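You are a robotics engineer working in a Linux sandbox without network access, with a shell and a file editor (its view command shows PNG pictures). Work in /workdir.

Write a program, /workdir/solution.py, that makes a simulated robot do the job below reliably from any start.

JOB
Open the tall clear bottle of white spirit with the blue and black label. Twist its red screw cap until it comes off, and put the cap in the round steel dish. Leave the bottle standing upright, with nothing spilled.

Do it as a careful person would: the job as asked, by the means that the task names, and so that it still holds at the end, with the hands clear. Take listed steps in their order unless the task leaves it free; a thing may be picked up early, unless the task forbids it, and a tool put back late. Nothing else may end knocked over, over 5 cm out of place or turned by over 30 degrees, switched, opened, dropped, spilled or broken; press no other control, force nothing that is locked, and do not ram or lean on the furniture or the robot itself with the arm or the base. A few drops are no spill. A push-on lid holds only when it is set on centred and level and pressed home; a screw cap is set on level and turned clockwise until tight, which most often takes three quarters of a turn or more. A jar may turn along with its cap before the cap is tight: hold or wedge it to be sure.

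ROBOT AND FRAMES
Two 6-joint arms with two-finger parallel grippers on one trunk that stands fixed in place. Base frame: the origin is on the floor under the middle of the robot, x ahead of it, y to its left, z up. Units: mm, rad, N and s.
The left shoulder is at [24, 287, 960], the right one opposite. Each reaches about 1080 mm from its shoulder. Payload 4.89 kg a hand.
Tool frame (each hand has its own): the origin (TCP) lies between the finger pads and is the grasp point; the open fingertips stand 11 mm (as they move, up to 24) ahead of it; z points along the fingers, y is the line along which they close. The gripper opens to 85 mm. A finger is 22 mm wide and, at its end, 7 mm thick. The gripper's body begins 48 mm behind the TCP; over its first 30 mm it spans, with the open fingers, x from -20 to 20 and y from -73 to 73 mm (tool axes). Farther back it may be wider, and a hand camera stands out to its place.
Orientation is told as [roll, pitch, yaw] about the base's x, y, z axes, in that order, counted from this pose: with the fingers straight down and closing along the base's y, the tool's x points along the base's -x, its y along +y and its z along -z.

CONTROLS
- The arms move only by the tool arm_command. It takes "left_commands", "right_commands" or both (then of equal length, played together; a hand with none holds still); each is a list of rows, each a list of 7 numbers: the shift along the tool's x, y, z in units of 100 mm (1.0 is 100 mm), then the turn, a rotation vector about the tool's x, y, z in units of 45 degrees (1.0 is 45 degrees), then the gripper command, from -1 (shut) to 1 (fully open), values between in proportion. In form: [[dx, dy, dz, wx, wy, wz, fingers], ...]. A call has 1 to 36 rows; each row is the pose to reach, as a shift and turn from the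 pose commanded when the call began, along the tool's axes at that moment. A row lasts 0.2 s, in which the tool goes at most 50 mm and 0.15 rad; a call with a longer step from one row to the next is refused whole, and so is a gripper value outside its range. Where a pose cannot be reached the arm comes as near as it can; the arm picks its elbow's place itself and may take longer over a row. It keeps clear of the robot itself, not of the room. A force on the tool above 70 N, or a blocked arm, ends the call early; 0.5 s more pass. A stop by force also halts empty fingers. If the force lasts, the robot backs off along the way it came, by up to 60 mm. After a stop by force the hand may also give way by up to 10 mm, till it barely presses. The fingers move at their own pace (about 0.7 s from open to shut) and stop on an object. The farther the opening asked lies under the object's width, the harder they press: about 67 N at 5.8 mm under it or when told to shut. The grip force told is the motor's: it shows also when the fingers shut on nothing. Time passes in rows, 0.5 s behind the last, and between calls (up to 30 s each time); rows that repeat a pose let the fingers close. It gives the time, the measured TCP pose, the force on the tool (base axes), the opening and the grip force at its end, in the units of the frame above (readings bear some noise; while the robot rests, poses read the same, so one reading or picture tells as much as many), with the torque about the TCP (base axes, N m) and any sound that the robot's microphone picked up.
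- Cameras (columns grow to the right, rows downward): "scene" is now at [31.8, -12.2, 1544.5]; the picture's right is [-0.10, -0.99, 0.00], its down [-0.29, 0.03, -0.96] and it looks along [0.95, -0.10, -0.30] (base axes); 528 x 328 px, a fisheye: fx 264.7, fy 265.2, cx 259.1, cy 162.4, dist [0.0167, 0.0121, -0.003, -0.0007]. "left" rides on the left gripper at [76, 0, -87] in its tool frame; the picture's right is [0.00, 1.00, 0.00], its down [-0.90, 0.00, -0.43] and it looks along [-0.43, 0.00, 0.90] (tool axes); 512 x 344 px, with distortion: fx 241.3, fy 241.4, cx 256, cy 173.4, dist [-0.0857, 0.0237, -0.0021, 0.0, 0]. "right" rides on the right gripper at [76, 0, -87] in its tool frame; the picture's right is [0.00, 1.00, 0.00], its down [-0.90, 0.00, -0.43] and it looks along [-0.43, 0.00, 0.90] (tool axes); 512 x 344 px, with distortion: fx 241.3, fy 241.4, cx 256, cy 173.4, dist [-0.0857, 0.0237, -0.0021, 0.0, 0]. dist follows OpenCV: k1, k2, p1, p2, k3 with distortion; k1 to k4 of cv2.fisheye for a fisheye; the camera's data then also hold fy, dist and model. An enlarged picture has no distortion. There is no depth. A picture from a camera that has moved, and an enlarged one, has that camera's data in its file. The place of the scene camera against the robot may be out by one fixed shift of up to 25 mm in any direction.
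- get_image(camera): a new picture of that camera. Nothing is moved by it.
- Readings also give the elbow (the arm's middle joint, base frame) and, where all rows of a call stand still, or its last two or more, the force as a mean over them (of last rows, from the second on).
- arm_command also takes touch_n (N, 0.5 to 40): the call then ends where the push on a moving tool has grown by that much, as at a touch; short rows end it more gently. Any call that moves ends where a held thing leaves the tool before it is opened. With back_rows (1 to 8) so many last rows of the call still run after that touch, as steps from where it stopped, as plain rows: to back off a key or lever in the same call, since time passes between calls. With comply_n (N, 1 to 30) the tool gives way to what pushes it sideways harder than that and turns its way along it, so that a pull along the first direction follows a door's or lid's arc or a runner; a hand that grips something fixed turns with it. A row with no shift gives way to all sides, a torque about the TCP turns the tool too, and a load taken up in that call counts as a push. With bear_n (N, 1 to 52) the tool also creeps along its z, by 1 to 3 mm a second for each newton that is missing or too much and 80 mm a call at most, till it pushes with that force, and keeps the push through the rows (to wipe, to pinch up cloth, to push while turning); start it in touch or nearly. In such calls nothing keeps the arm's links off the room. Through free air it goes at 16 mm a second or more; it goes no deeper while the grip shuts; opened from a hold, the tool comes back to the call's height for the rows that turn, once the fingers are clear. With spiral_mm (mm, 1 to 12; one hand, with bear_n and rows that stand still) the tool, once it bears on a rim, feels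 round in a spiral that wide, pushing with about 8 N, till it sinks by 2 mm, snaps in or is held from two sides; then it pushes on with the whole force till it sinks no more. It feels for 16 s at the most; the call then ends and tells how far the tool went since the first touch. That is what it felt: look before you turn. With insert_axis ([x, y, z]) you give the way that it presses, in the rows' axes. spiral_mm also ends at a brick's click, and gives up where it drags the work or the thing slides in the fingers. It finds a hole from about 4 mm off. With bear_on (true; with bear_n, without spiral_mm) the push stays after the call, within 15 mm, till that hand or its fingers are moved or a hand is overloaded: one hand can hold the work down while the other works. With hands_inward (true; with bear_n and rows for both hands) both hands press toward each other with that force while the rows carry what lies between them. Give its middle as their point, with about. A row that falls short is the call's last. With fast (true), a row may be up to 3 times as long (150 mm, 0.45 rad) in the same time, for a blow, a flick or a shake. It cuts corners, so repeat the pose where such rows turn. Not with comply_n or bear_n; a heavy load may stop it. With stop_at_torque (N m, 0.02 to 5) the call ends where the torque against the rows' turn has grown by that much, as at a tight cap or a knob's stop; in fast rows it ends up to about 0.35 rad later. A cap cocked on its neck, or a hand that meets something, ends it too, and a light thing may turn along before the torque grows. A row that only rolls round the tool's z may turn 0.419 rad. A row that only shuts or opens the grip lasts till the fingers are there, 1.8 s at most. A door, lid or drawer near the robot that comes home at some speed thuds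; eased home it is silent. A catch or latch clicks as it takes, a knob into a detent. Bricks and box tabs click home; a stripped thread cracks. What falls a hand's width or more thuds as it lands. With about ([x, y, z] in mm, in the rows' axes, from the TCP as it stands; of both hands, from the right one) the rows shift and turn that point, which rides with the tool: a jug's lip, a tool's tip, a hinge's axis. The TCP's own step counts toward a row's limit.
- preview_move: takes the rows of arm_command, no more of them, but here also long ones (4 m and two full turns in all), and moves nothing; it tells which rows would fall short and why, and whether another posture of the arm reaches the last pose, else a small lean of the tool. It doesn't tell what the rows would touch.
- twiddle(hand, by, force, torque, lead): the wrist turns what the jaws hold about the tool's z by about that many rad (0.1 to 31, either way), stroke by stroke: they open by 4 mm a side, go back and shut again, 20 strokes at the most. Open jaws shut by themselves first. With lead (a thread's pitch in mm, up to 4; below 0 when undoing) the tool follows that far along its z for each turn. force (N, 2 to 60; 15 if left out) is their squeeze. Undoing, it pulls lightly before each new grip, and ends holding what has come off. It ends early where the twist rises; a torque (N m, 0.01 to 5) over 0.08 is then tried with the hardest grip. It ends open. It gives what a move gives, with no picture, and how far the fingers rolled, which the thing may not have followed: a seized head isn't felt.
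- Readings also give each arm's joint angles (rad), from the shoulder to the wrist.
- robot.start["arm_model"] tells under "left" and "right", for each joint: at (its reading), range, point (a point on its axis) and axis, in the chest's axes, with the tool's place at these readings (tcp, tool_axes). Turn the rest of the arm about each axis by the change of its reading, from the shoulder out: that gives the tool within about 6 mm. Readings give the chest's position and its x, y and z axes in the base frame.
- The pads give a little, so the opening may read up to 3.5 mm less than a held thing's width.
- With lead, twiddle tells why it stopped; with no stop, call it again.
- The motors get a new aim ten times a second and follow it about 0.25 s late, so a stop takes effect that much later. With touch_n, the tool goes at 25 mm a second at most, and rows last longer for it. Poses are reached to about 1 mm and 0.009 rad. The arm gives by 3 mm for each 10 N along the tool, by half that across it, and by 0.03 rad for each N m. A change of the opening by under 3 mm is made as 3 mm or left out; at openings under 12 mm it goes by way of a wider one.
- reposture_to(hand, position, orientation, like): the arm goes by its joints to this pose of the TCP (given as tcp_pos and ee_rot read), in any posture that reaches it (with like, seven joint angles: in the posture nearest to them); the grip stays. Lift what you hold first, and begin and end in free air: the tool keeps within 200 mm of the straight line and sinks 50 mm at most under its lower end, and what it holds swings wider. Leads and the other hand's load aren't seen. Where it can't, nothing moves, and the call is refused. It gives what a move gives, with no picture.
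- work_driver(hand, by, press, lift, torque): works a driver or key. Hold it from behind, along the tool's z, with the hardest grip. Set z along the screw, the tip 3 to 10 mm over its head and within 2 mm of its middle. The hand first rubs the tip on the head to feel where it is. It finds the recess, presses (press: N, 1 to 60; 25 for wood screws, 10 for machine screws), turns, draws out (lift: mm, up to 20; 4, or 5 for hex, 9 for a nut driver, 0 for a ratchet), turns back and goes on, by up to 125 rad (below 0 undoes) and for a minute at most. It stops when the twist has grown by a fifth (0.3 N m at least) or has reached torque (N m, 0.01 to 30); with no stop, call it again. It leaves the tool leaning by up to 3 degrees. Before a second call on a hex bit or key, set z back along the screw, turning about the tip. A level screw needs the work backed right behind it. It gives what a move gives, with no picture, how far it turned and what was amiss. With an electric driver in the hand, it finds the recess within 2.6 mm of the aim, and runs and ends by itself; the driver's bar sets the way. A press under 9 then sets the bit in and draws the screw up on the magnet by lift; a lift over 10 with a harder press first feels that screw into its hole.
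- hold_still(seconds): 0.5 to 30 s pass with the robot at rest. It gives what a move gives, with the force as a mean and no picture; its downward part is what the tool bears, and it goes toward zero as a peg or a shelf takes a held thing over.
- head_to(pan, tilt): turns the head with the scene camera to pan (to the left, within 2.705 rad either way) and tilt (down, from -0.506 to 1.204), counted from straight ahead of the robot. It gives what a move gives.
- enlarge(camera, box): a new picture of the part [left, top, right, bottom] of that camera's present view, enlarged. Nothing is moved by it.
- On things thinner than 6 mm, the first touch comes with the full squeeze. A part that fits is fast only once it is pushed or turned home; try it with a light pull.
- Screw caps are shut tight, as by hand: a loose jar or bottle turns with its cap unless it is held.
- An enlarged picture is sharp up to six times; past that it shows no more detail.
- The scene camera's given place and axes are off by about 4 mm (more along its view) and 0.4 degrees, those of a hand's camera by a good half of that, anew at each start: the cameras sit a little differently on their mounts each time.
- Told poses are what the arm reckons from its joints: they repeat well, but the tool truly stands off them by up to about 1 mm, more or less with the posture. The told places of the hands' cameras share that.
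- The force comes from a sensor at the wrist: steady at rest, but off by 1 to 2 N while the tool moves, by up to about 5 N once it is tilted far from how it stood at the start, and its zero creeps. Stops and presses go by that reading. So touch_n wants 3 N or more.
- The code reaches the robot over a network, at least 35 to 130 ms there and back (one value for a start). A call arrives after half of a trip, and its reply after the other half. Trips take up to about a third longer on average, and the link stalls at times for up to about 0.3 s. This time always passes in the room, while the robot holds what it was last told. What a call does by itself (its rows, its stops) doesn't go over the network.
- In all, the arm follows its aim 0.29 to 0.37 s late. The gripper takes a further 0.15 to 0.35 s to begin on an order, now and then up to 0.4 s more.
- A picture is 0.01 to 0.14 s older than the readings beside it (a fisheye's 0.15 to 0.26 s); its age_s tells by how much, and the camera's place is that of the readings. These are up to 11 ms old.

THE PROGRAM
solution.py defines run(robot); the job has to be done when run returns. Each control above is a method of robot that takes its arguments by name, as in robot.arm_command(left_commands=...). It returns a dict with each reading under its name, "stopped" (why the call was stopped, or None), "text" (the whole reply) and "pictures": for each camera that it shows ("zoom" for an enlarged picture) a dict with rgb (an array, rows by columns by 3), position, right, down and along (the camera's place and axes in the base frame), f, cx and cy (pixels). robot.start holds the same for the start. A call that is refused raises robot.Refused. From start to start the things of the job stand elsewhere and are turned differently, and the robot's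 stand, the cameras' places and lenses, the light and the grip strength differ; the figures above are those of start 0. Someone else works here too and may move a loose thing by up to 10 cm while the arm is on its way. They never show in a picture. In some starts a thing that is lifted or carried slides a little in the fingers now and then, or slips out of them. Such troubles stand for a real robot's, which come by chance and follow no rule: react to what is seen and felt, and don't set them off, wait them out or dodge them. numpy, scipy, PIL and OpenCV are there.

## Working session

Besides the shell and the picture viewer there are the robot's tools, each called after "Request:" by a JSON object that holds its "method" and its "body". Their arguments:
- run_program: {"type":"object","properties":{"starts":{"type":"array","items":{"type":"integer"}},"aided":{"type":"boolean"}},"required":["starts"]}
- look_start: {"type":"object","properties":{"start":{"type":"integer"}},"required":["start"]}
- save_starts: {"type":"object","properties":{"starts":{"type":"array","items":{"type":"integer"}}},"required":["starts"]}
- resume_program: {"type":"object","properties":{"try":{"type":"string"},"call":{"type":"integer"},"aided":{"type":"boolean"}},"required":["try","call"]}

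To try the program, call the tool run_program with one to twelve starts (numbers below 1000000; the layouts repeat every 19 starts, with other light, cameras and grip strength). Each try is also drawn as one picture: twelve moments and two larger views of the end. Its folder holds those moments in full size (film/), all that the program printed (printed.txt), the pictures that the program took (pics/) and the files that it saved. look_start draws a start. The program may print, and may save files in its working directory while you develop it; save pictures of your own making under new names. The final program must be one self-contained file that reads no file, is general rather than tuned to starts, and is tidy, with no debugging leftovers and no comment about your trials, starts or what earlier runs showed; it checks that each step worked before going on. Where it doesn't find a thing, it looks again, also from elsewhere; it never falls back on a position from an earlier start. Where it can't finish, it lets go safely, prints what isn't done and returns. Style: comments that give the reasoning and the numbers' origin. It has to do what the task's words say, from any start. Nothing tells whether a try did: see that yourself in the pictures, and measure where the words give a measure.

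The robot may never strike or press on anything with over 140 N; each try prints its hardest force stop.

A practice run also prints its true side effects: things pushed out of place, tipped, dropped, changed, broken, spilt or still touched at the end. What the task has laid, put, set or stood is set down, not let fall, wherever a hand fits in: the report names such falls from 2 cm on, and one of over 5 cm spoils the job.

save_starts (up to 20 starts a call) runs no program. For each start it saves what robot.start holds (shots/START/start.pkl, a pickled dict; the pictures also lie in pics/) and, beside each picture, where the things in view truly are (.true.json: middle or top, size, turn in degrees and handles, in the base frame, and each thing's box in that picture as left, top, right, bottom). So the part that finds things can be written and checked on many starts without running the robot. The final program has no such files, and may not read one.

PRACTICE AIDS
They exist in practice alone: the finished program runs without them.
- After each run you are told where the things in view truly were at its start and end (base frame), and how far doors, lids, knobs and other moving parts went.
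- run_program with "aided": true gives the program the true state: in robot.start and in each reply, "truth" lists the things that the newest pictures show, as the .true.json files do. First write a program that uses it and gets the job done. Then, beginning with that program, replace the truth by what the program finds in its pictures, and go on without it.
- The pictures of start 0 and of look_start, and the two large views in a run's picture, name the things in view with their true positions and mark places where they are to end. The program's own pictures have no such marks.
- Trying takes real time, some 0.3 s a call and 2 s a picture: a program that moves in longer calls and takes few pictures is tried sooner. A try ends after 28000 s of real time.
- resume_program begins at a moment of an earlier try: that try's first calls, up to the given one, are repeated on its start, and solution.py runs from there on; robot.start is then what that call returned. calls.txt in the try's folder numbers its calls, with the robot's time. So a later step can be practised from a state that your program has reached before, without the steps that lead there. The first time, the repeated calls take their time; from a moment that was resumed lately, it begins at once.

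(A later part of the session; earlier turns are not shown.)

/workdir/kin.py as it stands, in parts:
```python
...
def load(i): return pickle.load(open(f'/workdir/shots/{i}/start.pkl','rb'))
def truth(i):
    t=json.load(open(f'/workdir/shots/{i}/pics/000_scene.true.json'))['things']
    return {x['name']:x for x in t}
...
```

Request:
{"method": "run_program", "body": {"starts": [0], "aided": true}}

```text
start 0: the program ran to its end; ended at 2 s after 7 calls; force stops 0; side effects: none; picture: runs/002_start0/film.png
truly, at the start (base frame, mm): white spirit bottle middle [766.0, -44.0, 921.0], turned 141.0 degrees; steel parts dish middle [825.0, -230.0, 821.0], turned 71.0 degrees; lid middle [766.0, -44.0, 1035.0], turned 141.0 degrees
truly, at the end (base frame, mm): white spirit bottle middle [766.0, -44.0, 921.0], turned 141.0 degrees; steel parts dish middle [825.0, -230.0, 821.0], turned 71.0 degrees; lid middle [766.0, -44.0, 1035.0], turned 141.0 degrees
dth', 'left_finger_force', 'left_joint angles', 'left_elbow', 'right_tcp_pos', 'right_ee_rot', 'right_force', 'right_moment', 'right_gripper_width', 'right_finger_force', 'right_joint angles', 'right_elbow', 'chest position', 'chest axes', 'head pan, tilt', 'truth', 'pictures'])
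time_s: 1.2
left_tcp_pos: [539.2, 151.3, 1177.0]
left_ee_rot: [0.0, 0.0, -0.002]
left_force: [0.1, 0.0, 0.2]
left_moment: [0.0, 0.0, 0.0]
left_gripper_width: 85.2
left_finger_force: 0.1
left_joint angles: [0.265, 0.099, 0.0, 1.379, 1.478, 1.571, 0.264]
left_elbow: [98.9, 401.9, 1383.0]
right_tcp_pos: [495.1, -263.2, 1180.3]
right_ee_rot: [-0.002, 0.0, 0.0]
right_force: [0.3, 0.1, 0.0]
right_moment: [-0.01, 0.04, 0.0]
right_gripper_width: 85.2
right_finger_force: 0.0
right_joint angles: [0.052, -0.112, 0.0, 1.58, 1.468, 1.573, 0.052]
right_elbow: [12.0, -414.9, 1382.0]
chest position: [0.0, -0.0, 959.9]
chest axes: [[1.0, 0.0, 0.0], [0.0, 1.0, 0.0], [0.0, 0.0, 1.0]]
head pan, tilt: [-0.099, 0.6]
taken
2.76 times; it has an f, cx and cy of its own {'position': array([  23.5,  -10.8, 1509.9]), 'right': array([-0.0986, -0.9951,  0.    ]), 'down': array([-0.5627,  0.0557, -0.8248]), 'along': array([ 0.8208, -0.0813, -0.5654]), 'f': 731.0, 'cx': 292.7, 'cy': 240.7, 'age_s': 0.204, 'rgb': (528, 528, 3)}
5.72 times; it has an f, cx and cy of its own {'position': array([  23.5,  -10.8, 1509.9]), 'right': array([-0.0986, -0.9951,  0.    ]), 'down': array([-0.5627,  0.0557, -0.8248]), 'along': array([ 0.8208, -0.0813, -0.5654]), 'f': 1513.0, 'cx': 347.5, 'cy': 129.4, 'age_s': 0.221, 'rgb': (528, 528, 3)}
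6.30 times; it has an f, cx and cy of its own {'position': array([  23.5,  -10.8, 1509.9]), 'right': array([-0.0986, -0.9951,  0.    ]), 'down': array([-0.5627,  0.0557, -0.8248]), 'along': array([ 0.8208, -0.0813, -0.5654]), 'f': 1668.7, 'cx': -5.8, 'cy': 81.6, 'age_s': 0.204, 'rgb': (528, 528, 3)}
2.87 times; it has an f, cx and cy of its own {'position': array([  23.5,  -10.8, 1509.9]), 'right': array([-0.0986, -0.9951,  0.    ]), 'down': array([-0.5627,  0.0558, -0.8248]), 'along': array([ 0.8208, -0.0813, -0.5654]), 'f': 760.2, 'cx': 525.3, 'cy': 254.9, 'age_s': 0.221, 'rgb': (528, 528, 3)}
2.49 times; it has an f, cx and cy of its own {'position': array([  23.5,  -10.8, 1509.9]), 'right': array([-0.0986, -0.9951,  0.    ]), 'down': array([-0.5627,  0.0558, -0.8248]), 'along': array([ 0.8208, -0.0813, -0.5654]), 'f': 658.1, 'cx': -52.2, 'cy': 255.8, 'age_s': 0.204, 'rgb': (528, 528, 3)}
```

```bash
cd /workdir; ls -R runs/002_start0 | head -40; cat runs/002_start0/calls.txt; head -c 1200 runs/002_start0/printed.txt; cat > mont.py <<'E'
import sys,cv2,numpy as np,os
def mont(files,out,cols=3,w=528,h=None,label=True):
    ims=[]
    for f in files:
        im=cv2.imread(f) if isinstance(f,str) else f
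        s=w/im.shape[1]; im=cv2.resize(im,None,fx=s,fy=s,interpolation=cv2.INTER_AREA if s<1 else cv2.INTER_CUBIC)
        if isinstance(f,str) and label: cv2.putText(im,f.split('/')[-3][-9:]+' '+os.path.basename(f)[:-4] if f.count('/')>1 else f,(3,14),0,0.45,(0,255,0),1)
        ims.append(im)
    H=max(i.shape[0] for i in ims)
    ims=[cv2.copyMakeBorder(i,0,H-i.shape[0],0,max(0,w-i.shape[1]),0)[:,:w] for i in ims]
    while len(ims)%cols: ims.append(ims[0]*0)
    cv2.imwrite(out,np.vstack([np.hstack(ims[r:r+cols]) for r in range(0,len(ims),cols)]))
if __name__=='__main__':
    mont(sys.argv[3:],'/workdir/m.png',int(sys.argv[1]),int(sys.argv[2]))
E
python3 mont.py 3 528 $(ls runs/002_start0/pics/*.png | tail -6)
```

```text
runs/002_start0:
calls.txt
film
film.png
pics
printed.txt
solution.py

runs/002_start0/film:
00_0s.png
01_0s.png
02_0s.png
03_1s.png
04_1s.png
05_1s.png
06_1s.png
07_1s.png
08_1s.png
09_2s.png
10_2s.png
11_2s.png

runs/002_start0/pics:
000_left.json
000_left.png
000_right.json
000_right.png
000_scene.json
000_scene.png
002_scene.json
002_scene.png
003_zoom.json
003_zoom.png
004_zoom.json
004_zoom.png
005_zoom.json
005_zoom.png
006_zoom.json
006_zoom.png
007_zoom.json
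1 1.2 s head_to
2 1.3 s get_image
3 1.3 s enlarge
4 1.4 s enlarge
5 1.4 s enlarge
6 1.5 s enlarge
7 1.5 s enlarge
dict_keys(['stopped', 'text', 'time_s', 'left_tcp_pos', 'left_ee_rot', 'left_force', 'left_moment', 'left_gripper_width', 'left_finger_force', 'left_joint angles', 'left_elbow', 'right_tcp_pos', 'right_ee_rot', 'right_force', 'right_moment', 'right_gripper_width', 'right_finger_force', 'right_joint angles', 'right_elbow', 'chest position', 'chest axes', 'head pan, tilt', 'truth', 'pictures'])
time_s: 1.2
left_tcp_pos: [539.2, 151.3, 1177.0]
left_ee_rot: [0.0, 0.0, -0.002]
left_force: [0.1, 0.0, 0.2]
left_moment: [0.0, 0.0, 0.0]
left_gripper_width: 85.2
left_finger_force: 0.1
left_joint angles: [0.265, 0.099, 0.0, 1.379, 1.478, 1.571, 0.264]
left_elbow: [98.9, 401.9, 1383.0]
right_tcp_pos: [495.1, -263.2, 1180.3]
right_ee_rot: [-0.002, 0.0, 0.0]
right_force: [0.3, 0.1, 0.0]
right_moment: [-0.01, 0.04, 0.0]
right_gripper_width: 85.2
right_finger_force: 0.0
right_joint angles: [0.052, -0.112, 0.0, 1.58, 1.468, 1.573, 0.052]
right_elbow: [12.0, -414.9, 1382.0]
chest position: [0.0, -0.0, 959.9]
chest axes: [[1.0, 0.0, 0.0], [0.0, 1.0, 0.0], [0.0, 0.0, 1.0]]
head pan, tilt: [-0.099, 0.6]
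taken
2.76 times; it has an f, cx and cy of its own {'position': array([  23.5,  -10.8, 1509.9]), 'r
```

View /workdir/m.png

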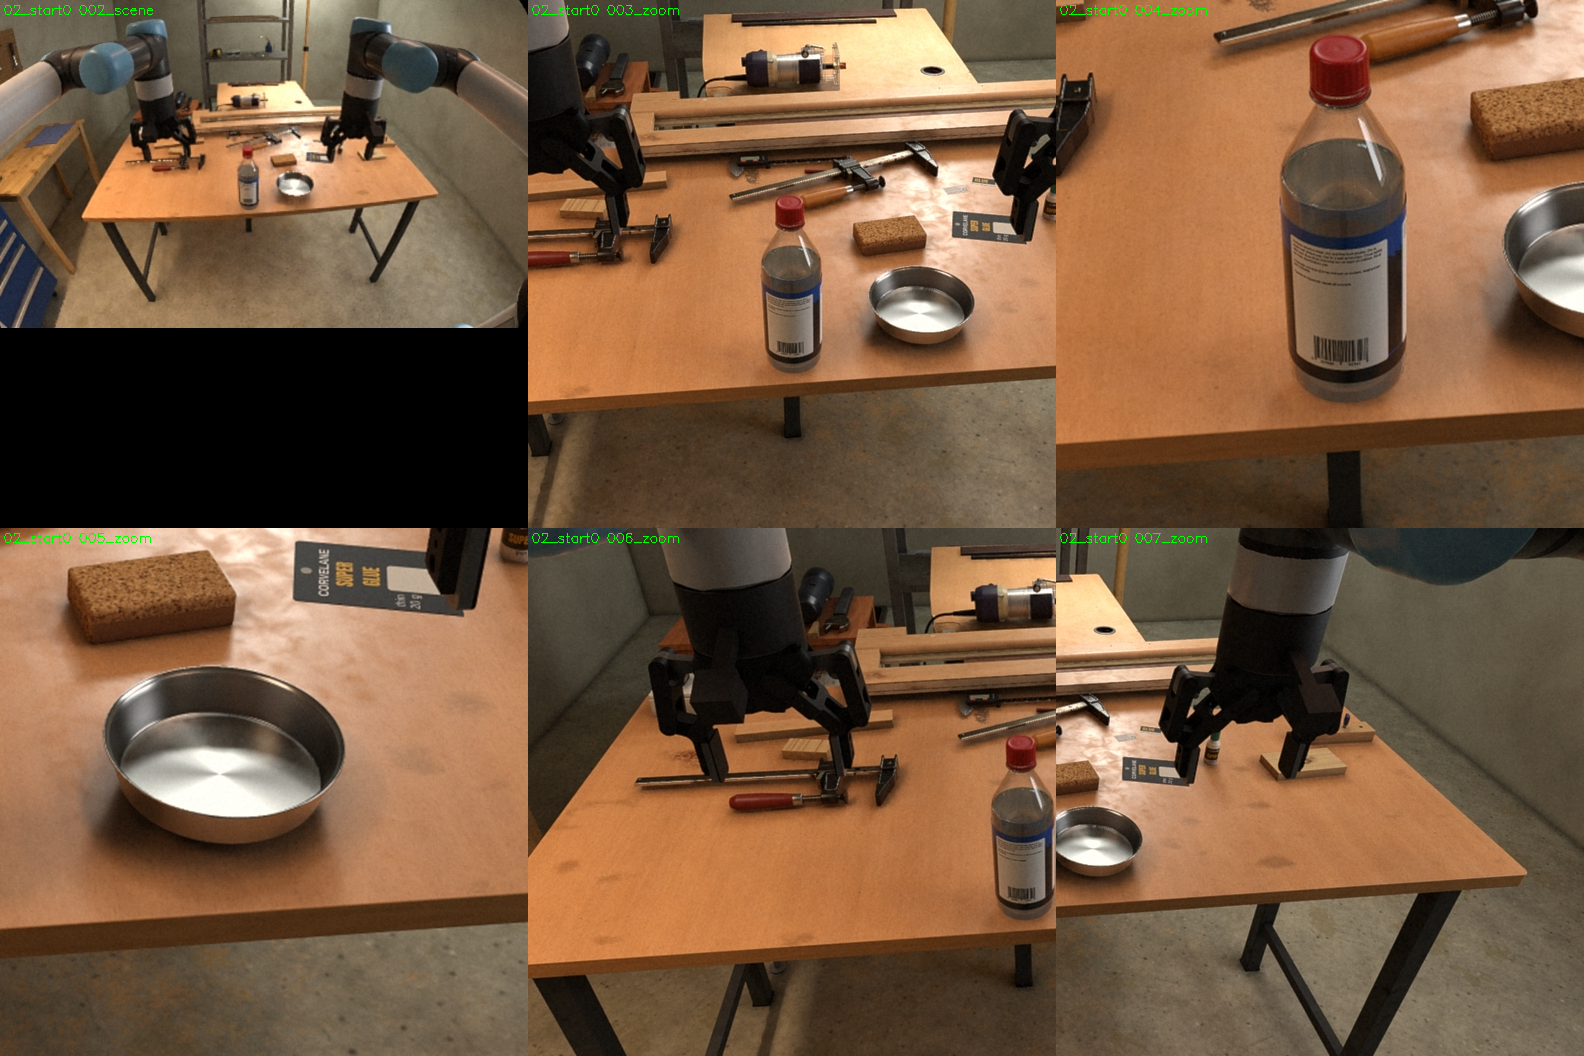

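```bash
cd /workdir; cat >> kin.py <<'E'
import cv2
def project(pic,P):
    d=np.asarray(P,float)-pic['position']
    x,y,z=d@pic['right'],d@pic['down'],d@pic['along']
    k=pic.get('dist')
    if pic.get('model')=='fisheye':
        r=np.hypot(x,y)+1e-9; th=np.arctan2(r,z); t2=th*th
        s=th*(1+t2*(k[0]+t2*(k[1]+t2*(k[2]+t2*k[3]))))/r
        a,b=x*s,y*s
    else:
        a,b=x/z,y/z
        if k is not None:
            r2=a*a+b*b; s=1+r2*(k[0]+r2*(k[1]+r2*k[4]))
            a,b=a*s+2*k[2]*a*b+k[3]*(r2+2*a*a), b*s+k[2]*(r2+2*b*b)+2*k[3]*a*b
    return np.stack([pic['cx']+pic['f']*a,pic['cy']+pic.get('fy',pic['f'])*b],-1)
def topview(pic,z=800,x0=550,x1=1300,y0=-800,y1=800,res=3):
    X,Y=np.meshgrid(np.arange(x1,x0,-res),np.arange(y1,y0,-res),indexing='ij')
    uv=project(pic,np.stack([X,Y,X*0+z],-1)).astype(np.float32)
    return cv2.remap(pic['rgb'],uv[...,0],uv[...,1],cv2.INTER_LINEAR)
E
python3 -c "
from kin import *; from mont import mont
ims=[]
for i in range(19):
    st=load(i); im=topview(st['pictures']['scene'])[:,:,::-1].copy(); t=truth(i)
    px=lambda p:(int((800-p[1])/3),int((1300-p[0])/3))
    cv2.circle(im,px(t['white spirit bottle']['centre']),13,(0,255,0)); cv2.circle(im,px(t['steel parts dish']['centre']),25,(255,255,0))
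    cv2.circle(im,px((60,-420)),850//3,(255,0,0)); cv2.circle(im,px((60,420)),1075//3,(255,0,255))
    for x in range(600,1300,100): cv2.line(im,px((x,800)),px((x,760)),(255,255,255)); cv2.putText(im,str(x),px((x,760)),0,0.35,(255,255,255))
    cv2.putText(im,str(i),(480,25),0,1,(0,255,0),2); ims.append(im)
mont(ims,'m.png',3,534)
"
```

```text
(no output)
```

View /workdir/m.png

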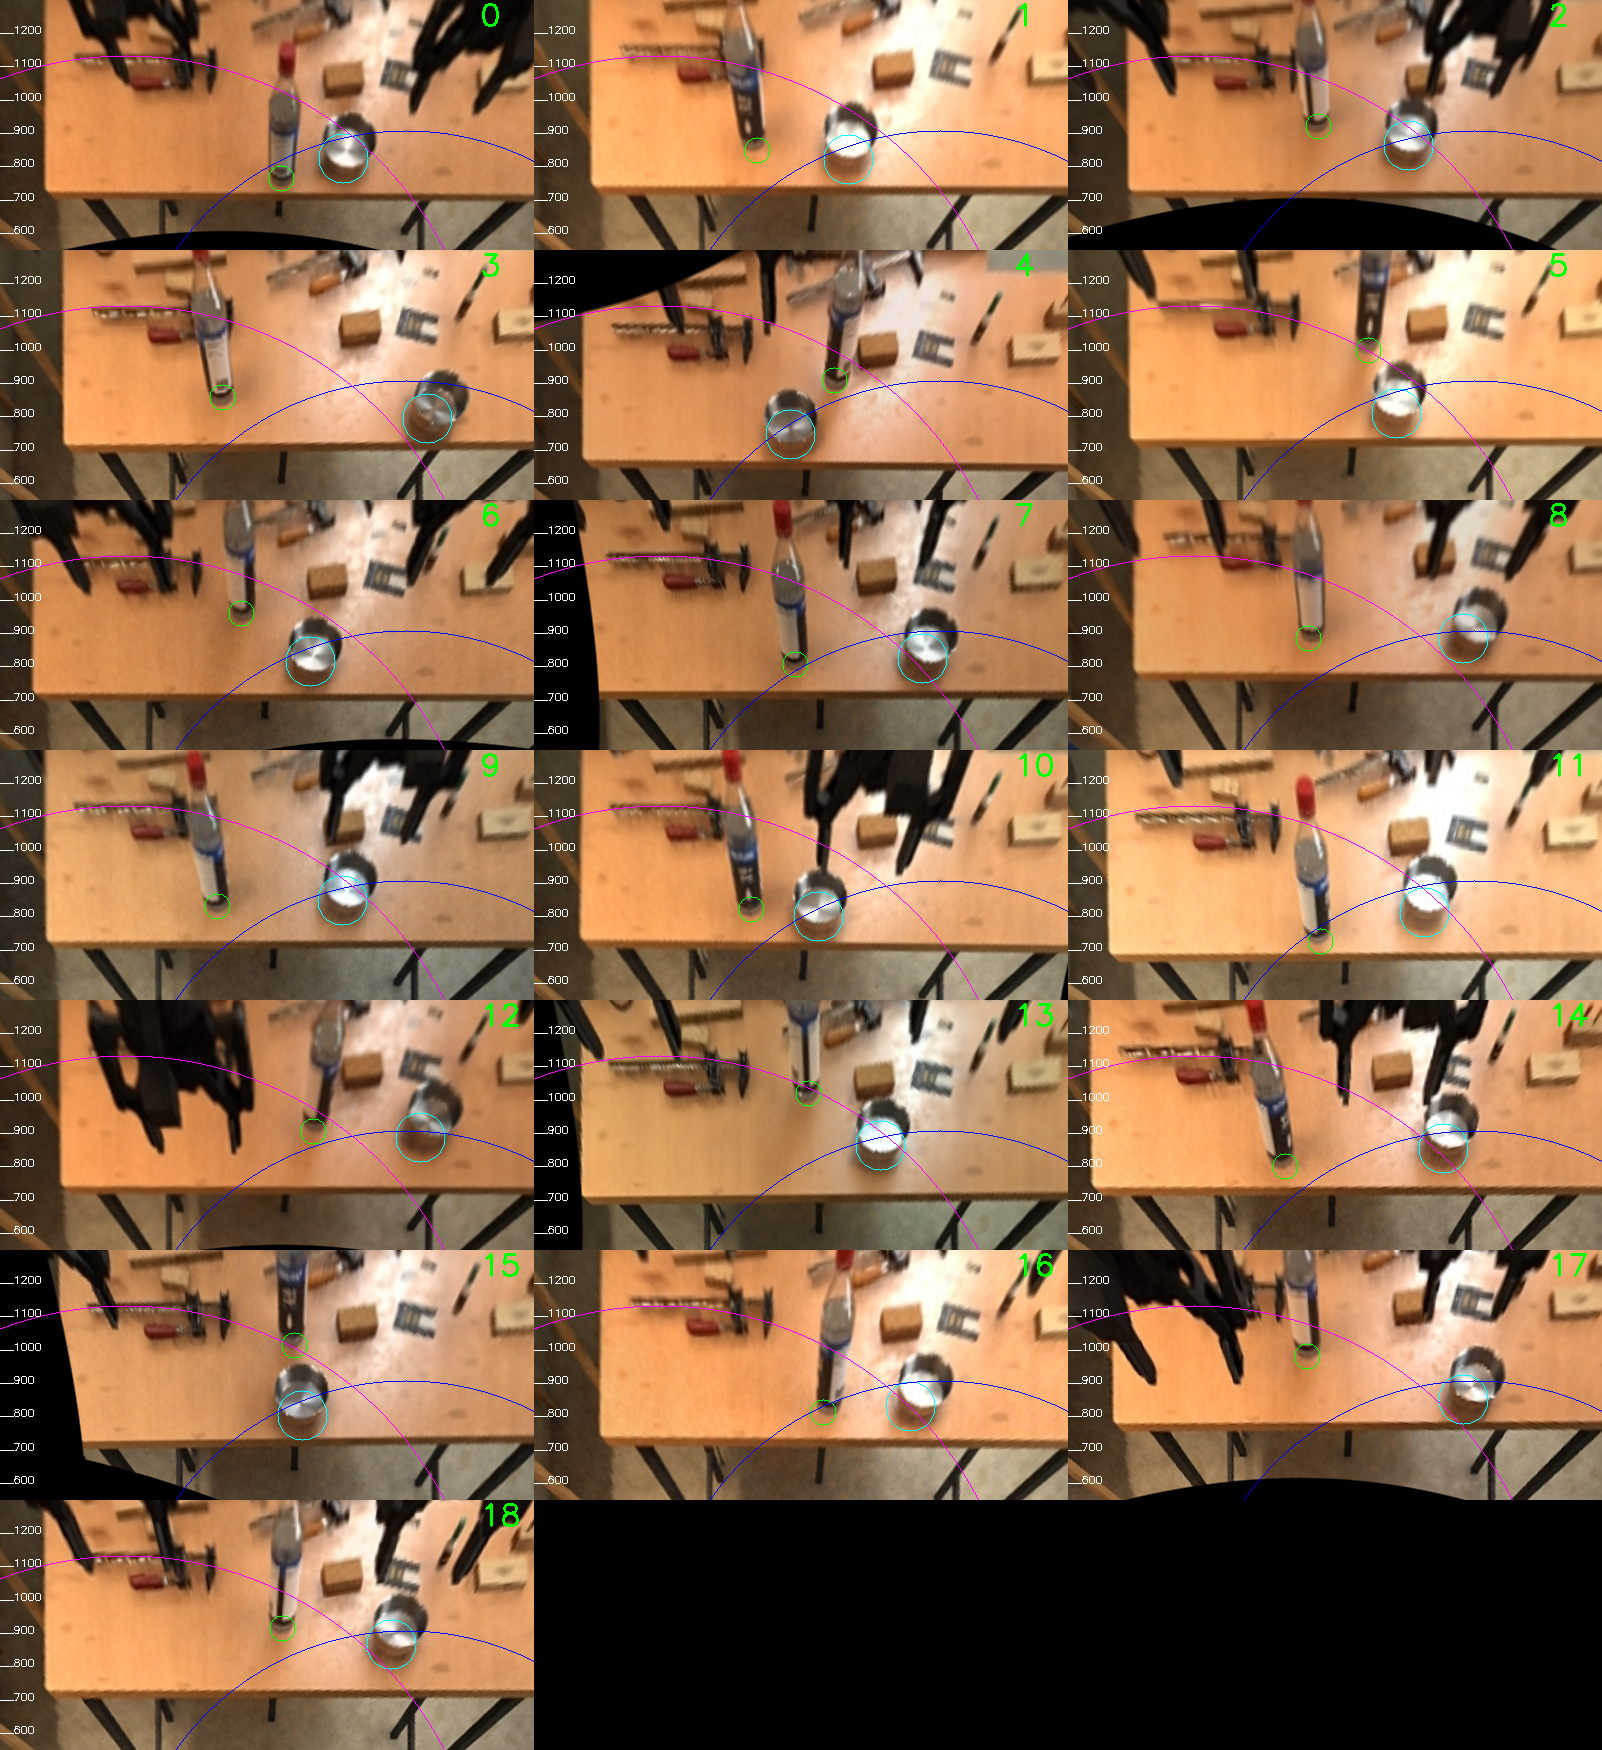

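```bash
cd /workdir; cat > solution.py <<'E'
import numpy as np
from scipy.spatial.transform import Rotation as Rot
np.set_printoptions(precision=1,suppress=True,linewidth=200)
DOWN=np.diag([-1.,1,-1])
def orient(yaw,pitch):
    z=np.array([np.cos(yaw)*np.cos(pitch),np.sin(yaw)*np.cos(pitch),-np.sin(pitch)])
    y=np.array([-np.sin(yaw),np.cos(yaw),0])
    return np.c_[np.cross(y,z),y,z]
class B:
    def __init__(s,robot):
        s.robot=robot; s.r=robot.start; s.g={'left':1.,'right':1.}; s.T={}; s.take(s.r)
    def take(s,r):
        if 'left_tcp_pos' in r: s.r=r
        t=r.get('truth')
        if t:
            for x in (t['things'] if isinstance(t,dict) else t): s.T[x['name']]=x
        return r
    def pose(s,h):
        return np.array(s.r[h+'_tcp_pos']),Rot.from_euler('xyz',s.r[h+'_ee_rot']).as_matrix()@DOWN
    def show(s,tag,h):
        r=s.r
        print(tag,'t',r['time_s'],r[h+'_tcp_pos'],r[h+'_ee_rot'],'F',r[h+'_force'],'M',r[h+'_moment'],'w',r[h+'_gripper_width'],r[h+'_finger_force'],'stop',r['stopped'],list(r.get('pictures',{})))
        extra=[l for l in r['text'].split('\n') if not l.startswith(('left_','right_','time_s','chest','head'))]
        if extra: print('    ',extra)
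    def move(s,goals,step=40,turn=0.13,tag='move',**kw):
        d={}
        for h,(p,R) in goals.items():
            p0,R0=s.pose(h)
            d[h]=(R0.T@(np.array(p)-p0),Rot.from_matrix(R0.T@(R0 if R is None else R)).as_rotvec())
        n=int(np.ceil(max(1,max(max(np.linalg.norm(a)/step,np.linalg.norm(b)/turn) for a,b in d.values()))))
        n=min(n,36)
        args={h+'_commands':[[*(a*k/n/100),*(b*k/n/(np.pi/4)),s.g[h]] for k in range(1,n+1)] for h,(a,b) in d.items()}
        s.take(s.robot.arm_command(**args,**kw))
        for h in goals: s.show(tag+' '+h+' '+str(np.array(goals[h][0])),h)
    def grip(s,h,w,**kw):
        s.g[h]=w/42.5-1
        s.take(s.robot.arm_command(**{h+'_commands':[[0,0,0,0,0,0,s.g[h]]]*3},**kw)); s.show('grip',h)
    def pic(s,c):
        r=s.take(s.robot.get_image(camera=c)); print('pic',c,{k:(v['centre'],v['yaw'],v['tilt']) for k,v in s.T.items()})
def run(robot):
    b=B(robot)
    b.take(robot.head_to(pan=-0.1,tilt=0.6))
    b.move({'left':([480,430,1220],DOWN),'right':([480,-480,1220],DOWN)})
    b.pic('scene')
    c=np.array(b.T['white spirit bottle']['centre'])
    yaw=np.arctan2(c[1]-420,c[0]-60); u=np.array([np.cos(yaw),np.sin(yaw),0]); R=orient(yaw,np.radians(20))
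    g=np.r_[c[:2],925]-4*u
    b.move({'left':(g-200*u+[0,0,70],R)})
    b.pic('left'); b.pic('scene')
    b.move({'left':(g-140*u,R)}); b.pic('left')
    b.move({'left':(g-70*u,R)}); b.pic('left')
    b.move({'left':(g,R)},step=15,touch_n=5); b.pic('left')
    b.grip('left',0); b.pic('left')
    home=b.pose('left')[0]
    b.move({'left':(home+[0,0,10],None)},step=4); b.pic('scene')
    w=np.array([790,-30,0])
    b.move({'left':(home+np.r_[(w-c)[:2],10],None)},step=15); b.pic('scene')
    b.move({'left':(home+np.r_[(w-c)[:2],-6],None)},step=2,touch_n=6); b.pic('scene')
    c2=np.array(b.T['white spirit bottle']['centre'])
    Rr=orient(0.4,np.pi/2)
    b.move({'right':(np.r_[c2[:2]+[-40,-20],1130],Rr)}); b.pic('right')
    b.move({'right':(np.r_[c2[:2],1085],Rr)}); b.pic('right')
    b.move({'right':(np.r_[c2[:2],1047],Rr)},step=10,touch_n=6); b.pic('right');b.pic('scene')
    for i in range(3):
        b.take(robot.twiddle(hand='right',by=-9,force=40,torque=2.0,lead=-3)); b.show('twiddle','right'); b.show('   ','left'); b.pic('right'); b.pic('scene')
        if b.r['right_finger_force']>5: break
E
```

```text
(no output)
```

Request:
{"method": "run_program", "body": {"starts": [2], "aided": true}}

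```text
start 2: the program crashed; ended at 7 s after 5 calls; force stops 0; side effects: none; picture: runs/003_start2/film.png
truly, at the start (base frame, mm): white spirit bottle middle [920.0, 48.0, 921.0], turned 71.0 degrees; steel parts dish middle [865.0, -221.0, 821.0], turned 180.0 degrees
truly, at the end (base frame, mm): white spirit bottle middle [920.0, 48.0, 921.0], turned 71.0 degrees; steel parts dish middle [865.0, -221.0, 821.0], turned 180.0 degrees; lid middle [920.0, 48.0, 1035.0], turned 71.0 degrees; spare bar clamp pad middle [1013.0, 169.0, 813.0], slid to 0.0 (shut -3.0, open 28.0); spare bar clamp screw handle middle [1013.0, 284.0, 813.0], turned to 0.0 degrees (shut -432.0, open 4032.0); spare bar clamp clutch lever middle [1057.0, 213.0, 813.0], turned to -0.0 degrees (shut 0.0, open 14.0); spare bar clamp jaw middle [1066.0, 197.0, 813.0], slid to 60.0 (shut 30.0, open 325.0); spare bar clamp middle [1053.0, 299.0, 813.0], turned -90.0 degrees
truly, parts that move: spare bar clamp screw handle turns from -432 (shut) to 4032 (open) degrees: 0 at the start, 0 to 0 on the way, 0 at the end; spare bar clamp jaw slides from 30 (shut) to 325 (open) mm: 60 at the start, 60 to 60 on the way, 60 at the end; spare bar clamp pad slides from -3 (shut) to 28 (open) mm: 0 at the start, 0 to 0 on the way, 0 at the end; spare bar clamp clutch lever turns from 0 (shut) to 14 (open) degrees: -0 at the start, -0 to -0 on the way, -0 at the end
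move left [ 480  430 1220] t 3.7 [480.2, 429.8, 1219.7] [-0.004, 0.0, -0.001] F [-0.3, -0.2, 0.5] M [0.07, -0.04, 0.01] w 85.0 0.1 stop None []
     ["left joints allow a turn about the tool's z of: [2.618, -3.316]", "right joints allow a turn about the tool's z of: [3.491, -2.443]"]
move right [ 480 -480 1220] t 3.7 [479.5, -480.5, 1220.3] [0.003, -0.002, 0.0] F [-0.2, 0.1, -0.2] M [-0.01, -0.04, -0.01] w 85.0 0.0 stop None []
     ["left joints allow a turn about the tool's z of: [2.618, -3.316]", "right joints allow a turn about the tool's z of: [3.491, -2.443]"]
pic scene {'white spirit bottle': ([920.0, 48.0, 921.0], 71.0, 0), 'steel parts dish': ([865.0, -221.0, 821.0], 180.0, 0)}
move left [732.8 129.  995. ] t 6.9 [732.5, 129.8, 994.6] [0.021, -1.216, -0.428] F [-1.4, 0.1, 0.0] M [0.03, -0.05, 0.04] w 85.0 0.2 stop None []
     ["left joints allow a turn about the tool's z of: [2.967, -3.142]"]
Traceback (most recent call last):
  File "solution.py", line 49, in run
    b.pic('left'); b.pic('scene')
    ~~~~~^^^^^^^^
  File "solution.py", line 39, in pic
    r=s.take(s.robot.get_image(camera=c)); print('pic',c,{k:(v['centre'],v['yaw'],v['tilt']) for k,v in s.T.items()})
                                                                         ~^^^^^^^
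KeyError: 'yaw'
```

```bash
cd /workdir; sed -i "s/{k:(v\['centre'\],v\['yaw'\],v\['tilt'\]) for k,v in s.T.items()}/{k:(v['centre'],v.get('yaw'),v.get('tilt')) for k,v in s.T.items() if k in ('lid','white spirit bottle')}/; s/if not l.startswith(('left_'/if 'joints allow' not in l and not l.startswith(('left_'/" solution.py
```

```text
(no output)
```

Request:
{"method": "run_program", "body": {"starts": [2], "aided": true}}

```text
start 2: the program ran to its end; ended at 59 s after 30 calls; force stops 0; side effects: spirit broken; spirit was pushed out of place; spirit is still touched; spirit/cap is still touched; picture: runs/004_start2/film.png
truly, at the start (base frame, mm): white spirit bottle middle [920.0, 48.0, 921.0], turned 71.0 degrees; steel parts dish middle [865.0, -221.0, 821.0], turned 180.0 degrees
truly, at the end (base frame, mm): white spirit bottle middle [791.0, -30.0, 922.0], turned 79.0 degrees; steel parts dish middle [865.0, -221.0, 821.0], turned 180.0 degrees; lid middle [791.0, -30.0, 1043.0], turned 45.0 degrees; spare bar clamp pad middle [1013.0, 169.0, 813.0], slid to 0.0 (shut -3.0, open 28.0); sanding block middle [1025.0, -270.0, 815.0], turned -82.0 degrees; spare bar clamp jaw middle [1066.0, 197.0, 813.0], slid to 60.0 (shut 30.0, open 325.0); spare bar clamp middle [1053.0, 299.0, 813.0], turned -90.0 degrees; spare bar clamp screw handle middle [1013.0, 284.0, 813.0], turned to 0.0 degrees (shut -432.0, open 4032.0); bar clamp screw handle middle [1164.0, -179.0, 813.0], turned to 0.0 degrees (shut -432.0, open 4032.0)
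truly, parts that move: spare bar clamp screw handle turns from -432 (shut) to 4032 (open) degrees: 0 at the start, 0 to 0 on the way, 0 at the end; spare bar clamp jaw slides from 30 (shut) to 325 (open) mm: 60 at the start, 60 to 60 on the way, 60 at the end; spare bar clamp pad slides from -3 (shut) to 28 (open) mm: 0 at the start, 0 to 0 on the way, 0 at the end; spare bar clamp clutch lever turns from 0 (shut) to 14 (open) degrees: -0 at the start, -0 to -0 on the way, -0 at the end; bar clamp screw handle turns from -432 (shut) to 4032 (open) degrees: 0 at the start, 0 to 0 on the way, 0 at the end; caliper slider slides from 0 (shut) to 150 (open) mm: 0 at the start, 0 to 0 on the way, 0 at the end
8 -28.3 936. ] t 22.6 [786.3, -27.6, 935.8] [0.002, -1.222, -0.41] F [-1.0, -0.5, -6.7] M [0.08, -0.04, 0.11] w 68.2 70.3 stop None []
pic scene {'white spirit bottle': ([790.0, -29.0, 931.0], 75.0, 0), 'lid': ([790.0, -29.0, 1045.0], 75.0, 0)}
move left [785.8 -28.3 920. ] t 25.1 [785.4, -28.4, 925.8] [0.005, -1.227, -0.414] F [-1.3, -0.2, -3.7] M [0.05, -0.14, 0.11] w 68.2 70.3 stop stopped in row 8 (left hand): the force on the tool changed by as much as was asked; the commanded pose now lies on the row's line, as far along as the tool got []
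     ["stopped in row 8 (left hand): the force on the tool changed by as much as was asked; the commanded pose now lies on the row's line, as far along as the tool got"]
pic scene {'white spirit bottle': ([789.0, -30.0, 922.0], 75.0, 0), 'lid': ([789.0, -30.0, 1036.0], 75.0, 0)}
move right [ 749.  -50. 1130.] t 28.7 [748.5, -49.9, 1129.9] [0.004, 0.0, 0.4] F [0.2, 0.0, 0.3] M [0.0, 0.01, 0.0] w 85.0 0.0 stop None []
pic right {'white spirit bottle': ([789.0, -30.0, 922.0], 75.0, 0), 'lid': ([789.0, -30.0, 1036.0], 75.0, 0)}
move right [ 789.  -30. 1085.] t 29.9 [789.8, -30.5, 1085.3] [-0.005, 0.002, 0.399] F [-0.3, -0.2, 0.3] M [0.05, -0.05, -0.02] w 85.0 0.2 stop None []
pic right {'white spirit bottle': ([789.0, -30.0, 922.0], 75.0, 0), 'lid': ([789.0, -30.0, 1036.0], 75.0, 0)}
move right [ 789.  -30. 1047.] t 32.3 [788.9, -29.7, 1047.5] [0.003, -0.001, 0.4] F [0.2, -0.1, 0.5] M [-0.01, 0.02, 0.0] w 85.0 0.0 stop None []
pic right {'white spirit bottle': ([789.0, -30.0, 922.0], 75.0, 0), 'lid': ([789.0, -30.0, 1036.0], 75.0, 0)}
pic scene {'white spirit bottle': ([789.0, -30.0, 922.0], 75.0, 0), 'lid': ([789.0, -30.0, 1036.0], 75.0, 0)}
twiddle t 58.7 [791.8, -30.0, 1055.2] [0.003, -0.004, 3.011] F [0.2, 0.0, -0.1] M [-0.02, 0.02, -0.01] w 33.9 79.1 stop it has come off its thread and is still held []
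     ['heard: crack', 'fingers rolled: -5.76', 'strokes: 3', 'stopped: it has come off its thread and is still held']
    t 58.7 [786.0, -27.7, 927.5] [-0.005, -1.225, -0.401] F [-1.7, -0.7, -4.6] M [-0.02, -0.02, 0.11] w 44.5 70.5 stop it has come off its thread and is still held []
     ['heard: crack', 'fingers rolled: -5.76', 'strokes: 3', 'stopped: it has come off its thread and is still held']
pic right {'white spirit bottle': ([791.0, -30.0, 922.0], 79.0, 0), 'lid': ([791.0, -30.0, 1043.0], 45.0, 0)}
pic scene {'white spirit bottle': ([791.0, -30.0, 922.0], 79.0, 0), 'lid': ([791.0, -30.0, 1043.0], 45.0, 0)}
```

```bash
cd /workdir; head -c 3500 runs/004_start2/printed.txt; cat runs/004_start2/calls.txt; python3 mont.py 4 400 $(ls runs/004_start2/pics/*.png | tail -n +4)
```

```text
move left [ 480  430 1220] t 3.7 [480.2, 429.8, 1219.7] [-0.004, 0.0, -0.001] F [-0.3, -0.2, 0.5] M [0.07, -0.04, 0.01] w 85.0 0.1 stop None []
move right [ 480 -480 1220] t 3.7 [479.5, -480.5, 1220.3] [0.003, -0.002, 0.0] F [-0.2, 0.1, -0.2] M [-0.01, -0.04, -0.01] w 85.0 0.0 stop None []
pic scene {'white spirit bottle': ([920.0, 48.0, 921.0], 71.0, 0)}
move left [732.8 129.  995. ] t 7.8 [732.8, 130.9, 994.2] [0.002, -1.22, -0.41] F [-1.5, -0.3, 0.1] M [0.03, -0.07, 0.1] w 85.0 0.2 stop None []
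pic left {'white spirit bottle': ([920.0, 48.0, 921.0], 71.0, 0), 'lid': ([920.0, 48.0, 1035.0], 71.0, 0)}
pic scene {'white spirit bottle': ([920.0, 48.0, 921.0], 71.0, 0), 'lid': ([920.0, 48.0, 1035.0], 71.0, 0)}
move left [787.8 105.2 925. ] t 9.4 [788.3, 105.0, 925.3] [0.002, -1.22, -0.41] F [-1.4, -0.1, -0.1] M [0.03, -0.09, 0.09] w 85.0 0.1 stop None []
pic left {'white spirit bottle': ([920.0, 48.0, 921.0], 71.0, 0), 'lid': ([920.0, 48.0, 1035.0], 71.0, 0)}
move left [852.1  77.4 925. ] t 10.8 [852.3, 77.6, 925.8] [0.004, -1.22, -0.41] F [-1.6, 0.1, -0.3] M [0.0, -0.13, 0.06] w 85.0 0.1 stop None []
pic left {'white spirit bottle': ([920.0, 48.0, 921.0], 71.0, 0), 'lid': ([920.0, 48.0, 1035.0], 71.0, 0)}
move left [916.3  49.6 925. ] t 14.4 [916.2, 49.4, 924.9] [0.009, -1.227, -0.417] F [-1.5, 0.1, 0.0] M [0.02, -0.1, 0.05] w 85.0 0.0 stop None []
pic left {'white spirit bottle': ([920.0, 48.0, 921.0], 71.0, 0), 'lid': ([920.0, 48.0, 1035.0], 71.0, 0)}
grip t 17.1 [915.8, 49.7, 926.0] [0.007, -1.23, -0.416] F [-1.6, 0.1, 2.1] M [-0.02, -0.35, 0.06] w 68.6 73.3 stop None []
pic left {'white spirit bottle': ([921.0, 48.0, 922.0], 72.0, 0), 'lid': ([921.0, 48.0, 1036.0], 72.0, 0)}
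move left [915.8  49.7 936. ] t 19.6 [915.8, 48.5, 934.3] [0.002, -1.222, -0.41] F [-1.5, -0.4, -7.0] M [0.06, -0.07, 0.11] w 68.6 72.8 stop None []
pic scene {'white spirit bottle': ([921.0, 46.0, 930.0], 72.0, 1), 'lid': ([922.0, 46.0, 1044.0], 72.0, 1)}
move left [785.8 -28.3 936. ] t 22.6 [786.3, -27.6, 935.8] [0.002, -1.222, -0.41] F [-1.0, -0.5, -6.7] M [0.08, -0.04, 0.11] w 68.2 70.3 stop None []
pic scene {'white spirit bottle': ([790.0, -29.0, 931.0], 75.0, 0), 'lid': ([790.0, -29.0, 1045.0], 75.0, 0)}
move left [785.8 -28.3 920. ] t 25.1 [785.4, -28.4, 925.8] [0.005, -1.227, -0.414] F [-1.3, -0.2, -3.7] M [0.05, -0.14, 0.11] w 68.2 70.3 stop stopped in row 8 (left hand): the force on the tool changed by as much as was asked; the commanded pose now lies on the row's line, as far along as the tool got []
     ["stopped in row 8 (left hand): the force on the tool changed by as much as was asked; the commanded pose now lies on the row's line, as far along as the tool got"]
pic scene {'white spirit bottle': ([789.0, -30.0, 922.0], 75.0, 0), 'lid': ([789.0, -30.0, 1036.0], 75.0, 0)}
move right [ 749.  -50. 1130.] t 28.7 [748.5, -49.9, 1129.9] [0.004, 0.0, 0.4] F [0.2, 0.0, 0.3] M [0.0, 0.01, 0.0] w 85.0 0.0 stop None []
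pic right {'white spirit bottle': ([789.0, -30.0, 922.0], 75.0, 0), 'lid': ([789.0, -30.0, 1036.0], 75.0, 0)}
move right [ 789.  -30. 1085.] t 29.9 [789.8, -30.5, 1085.3] [-0.005, 0.002, 0.399] F [-0.3, -0.2, 0.3] M [0.05, -0.05, -0.02] w 85.0 0.2 stop None []
pic right {'white spirit bottle': ([789.0, -30.0, 922.0], 75.0, 0), 'lid': ([789.0, -30.0, 1036.0], 75.0, 0)}
move right [ 789.  -30. 1047.] t 32.3 [788.9, -29.7, 1047.5] [0.003, -0.001, 0.4] F [0.2, -0.1, 0.5] M [-0.01, 0.02, 0.0] w 85.0 0.0 stop None []
pic right {'white spirit bottle'1 1.3 s head_to
2 3.7 s arm_command
3 3.8 s get_image
4 7.8 s arm_command
5 7.9 s get_image
6 8.0 s get_image
7 9.4 s arm_command
8 9.5 s get_image
9 10.8 s arm_command
10 10.9 s get_image
11 14.4 s arm_command
12 14.6 s get_image
13 17.1 s arm_command
14 17.2 s get_image
15 19.6 s arm_command
16 19.7 s get_image
17 22.6 s arm_command
18 22.8 s get_image
19 25.1 s arm_command
20 25.2 s get_image
21 28.7 s arm_command
22 28.8 s get_image
23 29.9 s arm_command
24 30.1 s get_image
25 32.3 s arm_command
26 32.4 s get_image
27 32.6 s get_image
28 58.7 s twiddle
29 58.8 s get_image
30 58.9 s get_image
```

View /workdir/m.png

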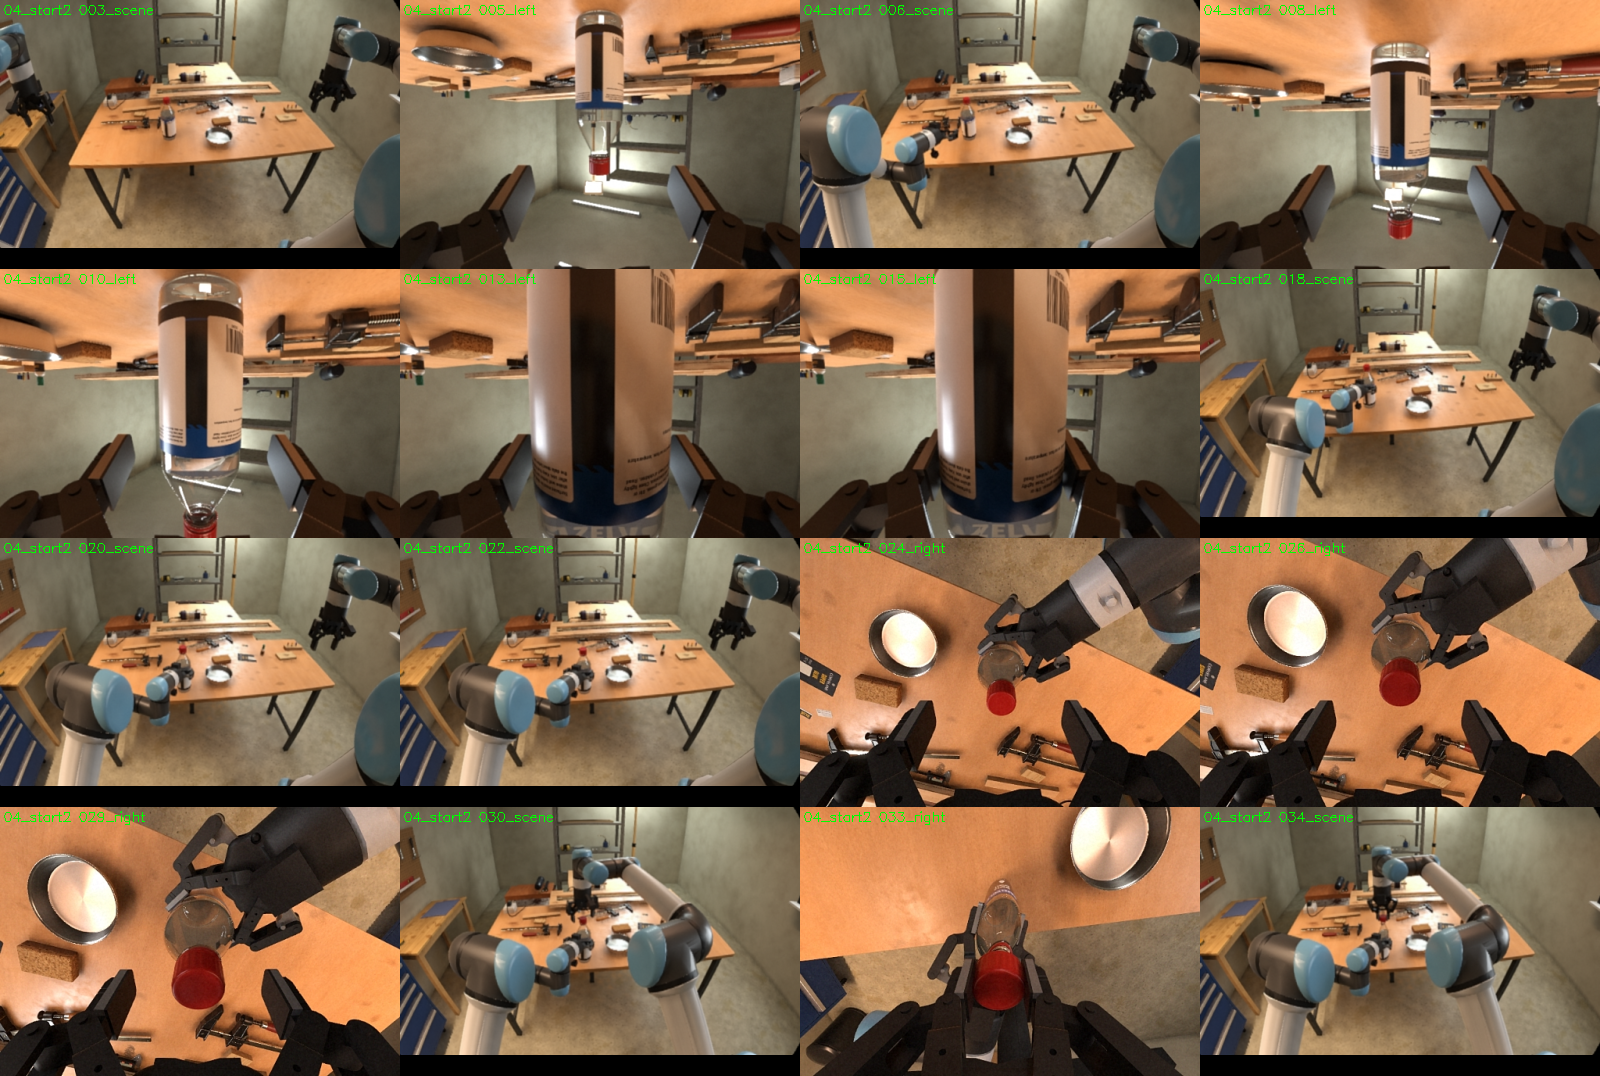

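View /workdir/runs/004_start2/film.png

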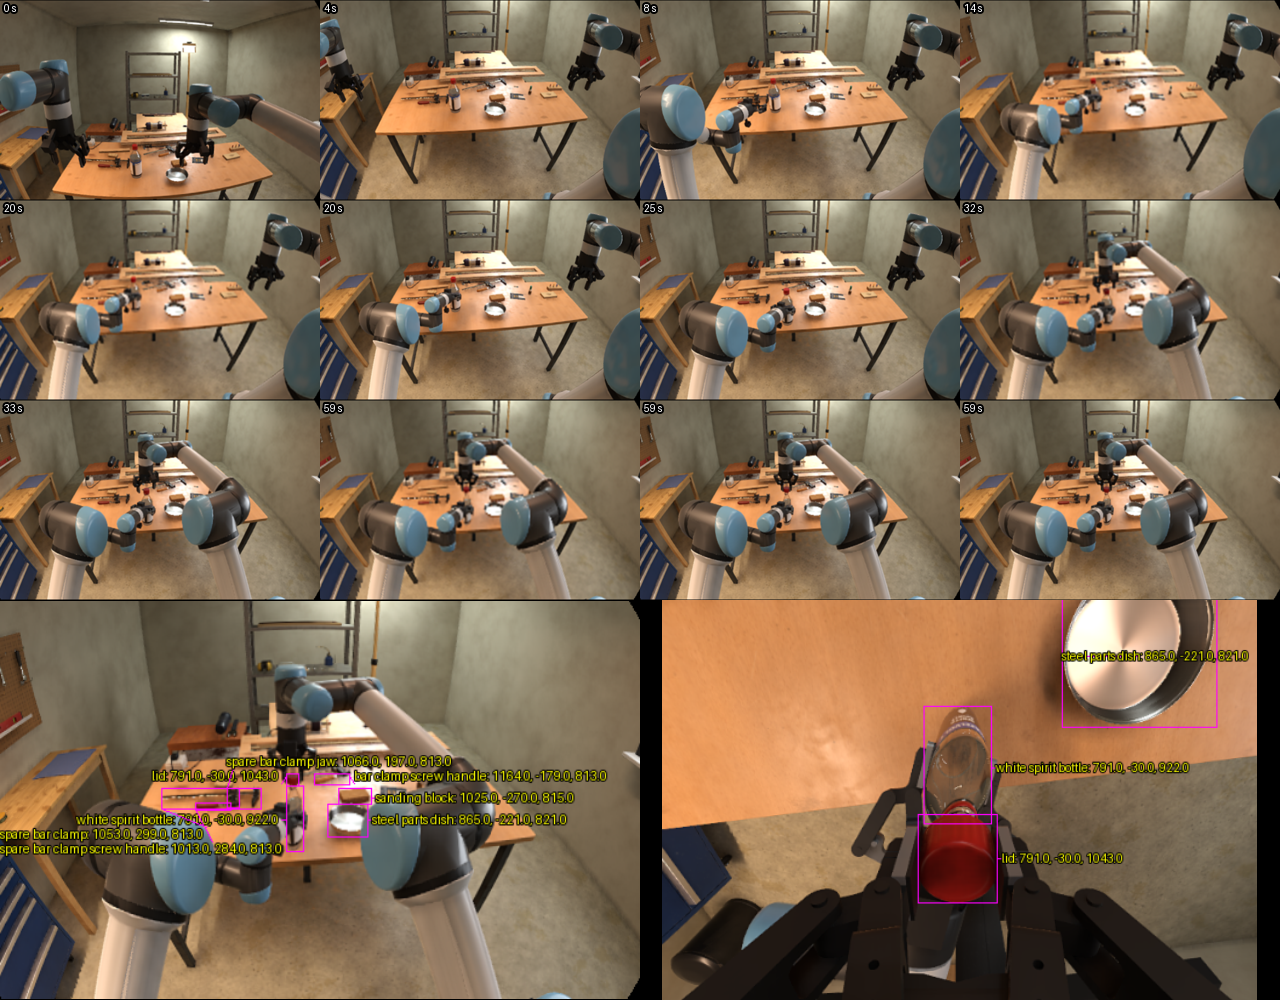

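```bash
cd /workdir; python3 - <<'E'
s=open('solution.py').read()
open('base_aided.py','w').write(s[:s.index('def run(robot)')])
E
cp base_aided.py solution.py; cat >> solution.py <<'E'
def run(robot):
    b=B(robot)
    b.take(robot.hold_still(seconds=0.5))
    for w in (79,76,73,70,67):
        b.grip('left',w); print('asked',w)
    b.grip('left',85)
    b.grip('left',68)
    c=np.array([920,48,921.])
    home,R=b.pose('left')
    b.move({'left':(home+[0,0,10],R)},step=4); b.pic('scene')
    w=np.array([790,-30,0])
    b.move({'left':(home+np.r_[(w-c)[:2],10],R)},step=15); b.pic('scene')
    b.move({'left':(home+np.r_[(w-c)[:2],-6],R)},step=2,touch_n=6); b.pic('scene')
    c2=np.array(b.T['white spirit bottle']['centre'])
    Rr=orient(-1.5,np.pi/2)
    b.move({'right':(np.r_[c2[:2],1110],Rr)}); b.pic('right')
    b.move({'right':(np.r_[c2[:2],1047],Rr)},step=10,touch_n=6); b.pic('right')
    b.grip('right',0)
    for i in range(24):
        a=0.06 if i<8 else 0.26
        b.take(robot.arm_command(right_commands=[[0,0,-0.03*a/6.28,0,0,-a/0.7854,-1]]*2)); b.show('turn %d'%i,'right'); b.show('      ','left')
        if i%4==3: b.pic('right')
E
```

```text
(no output)
```

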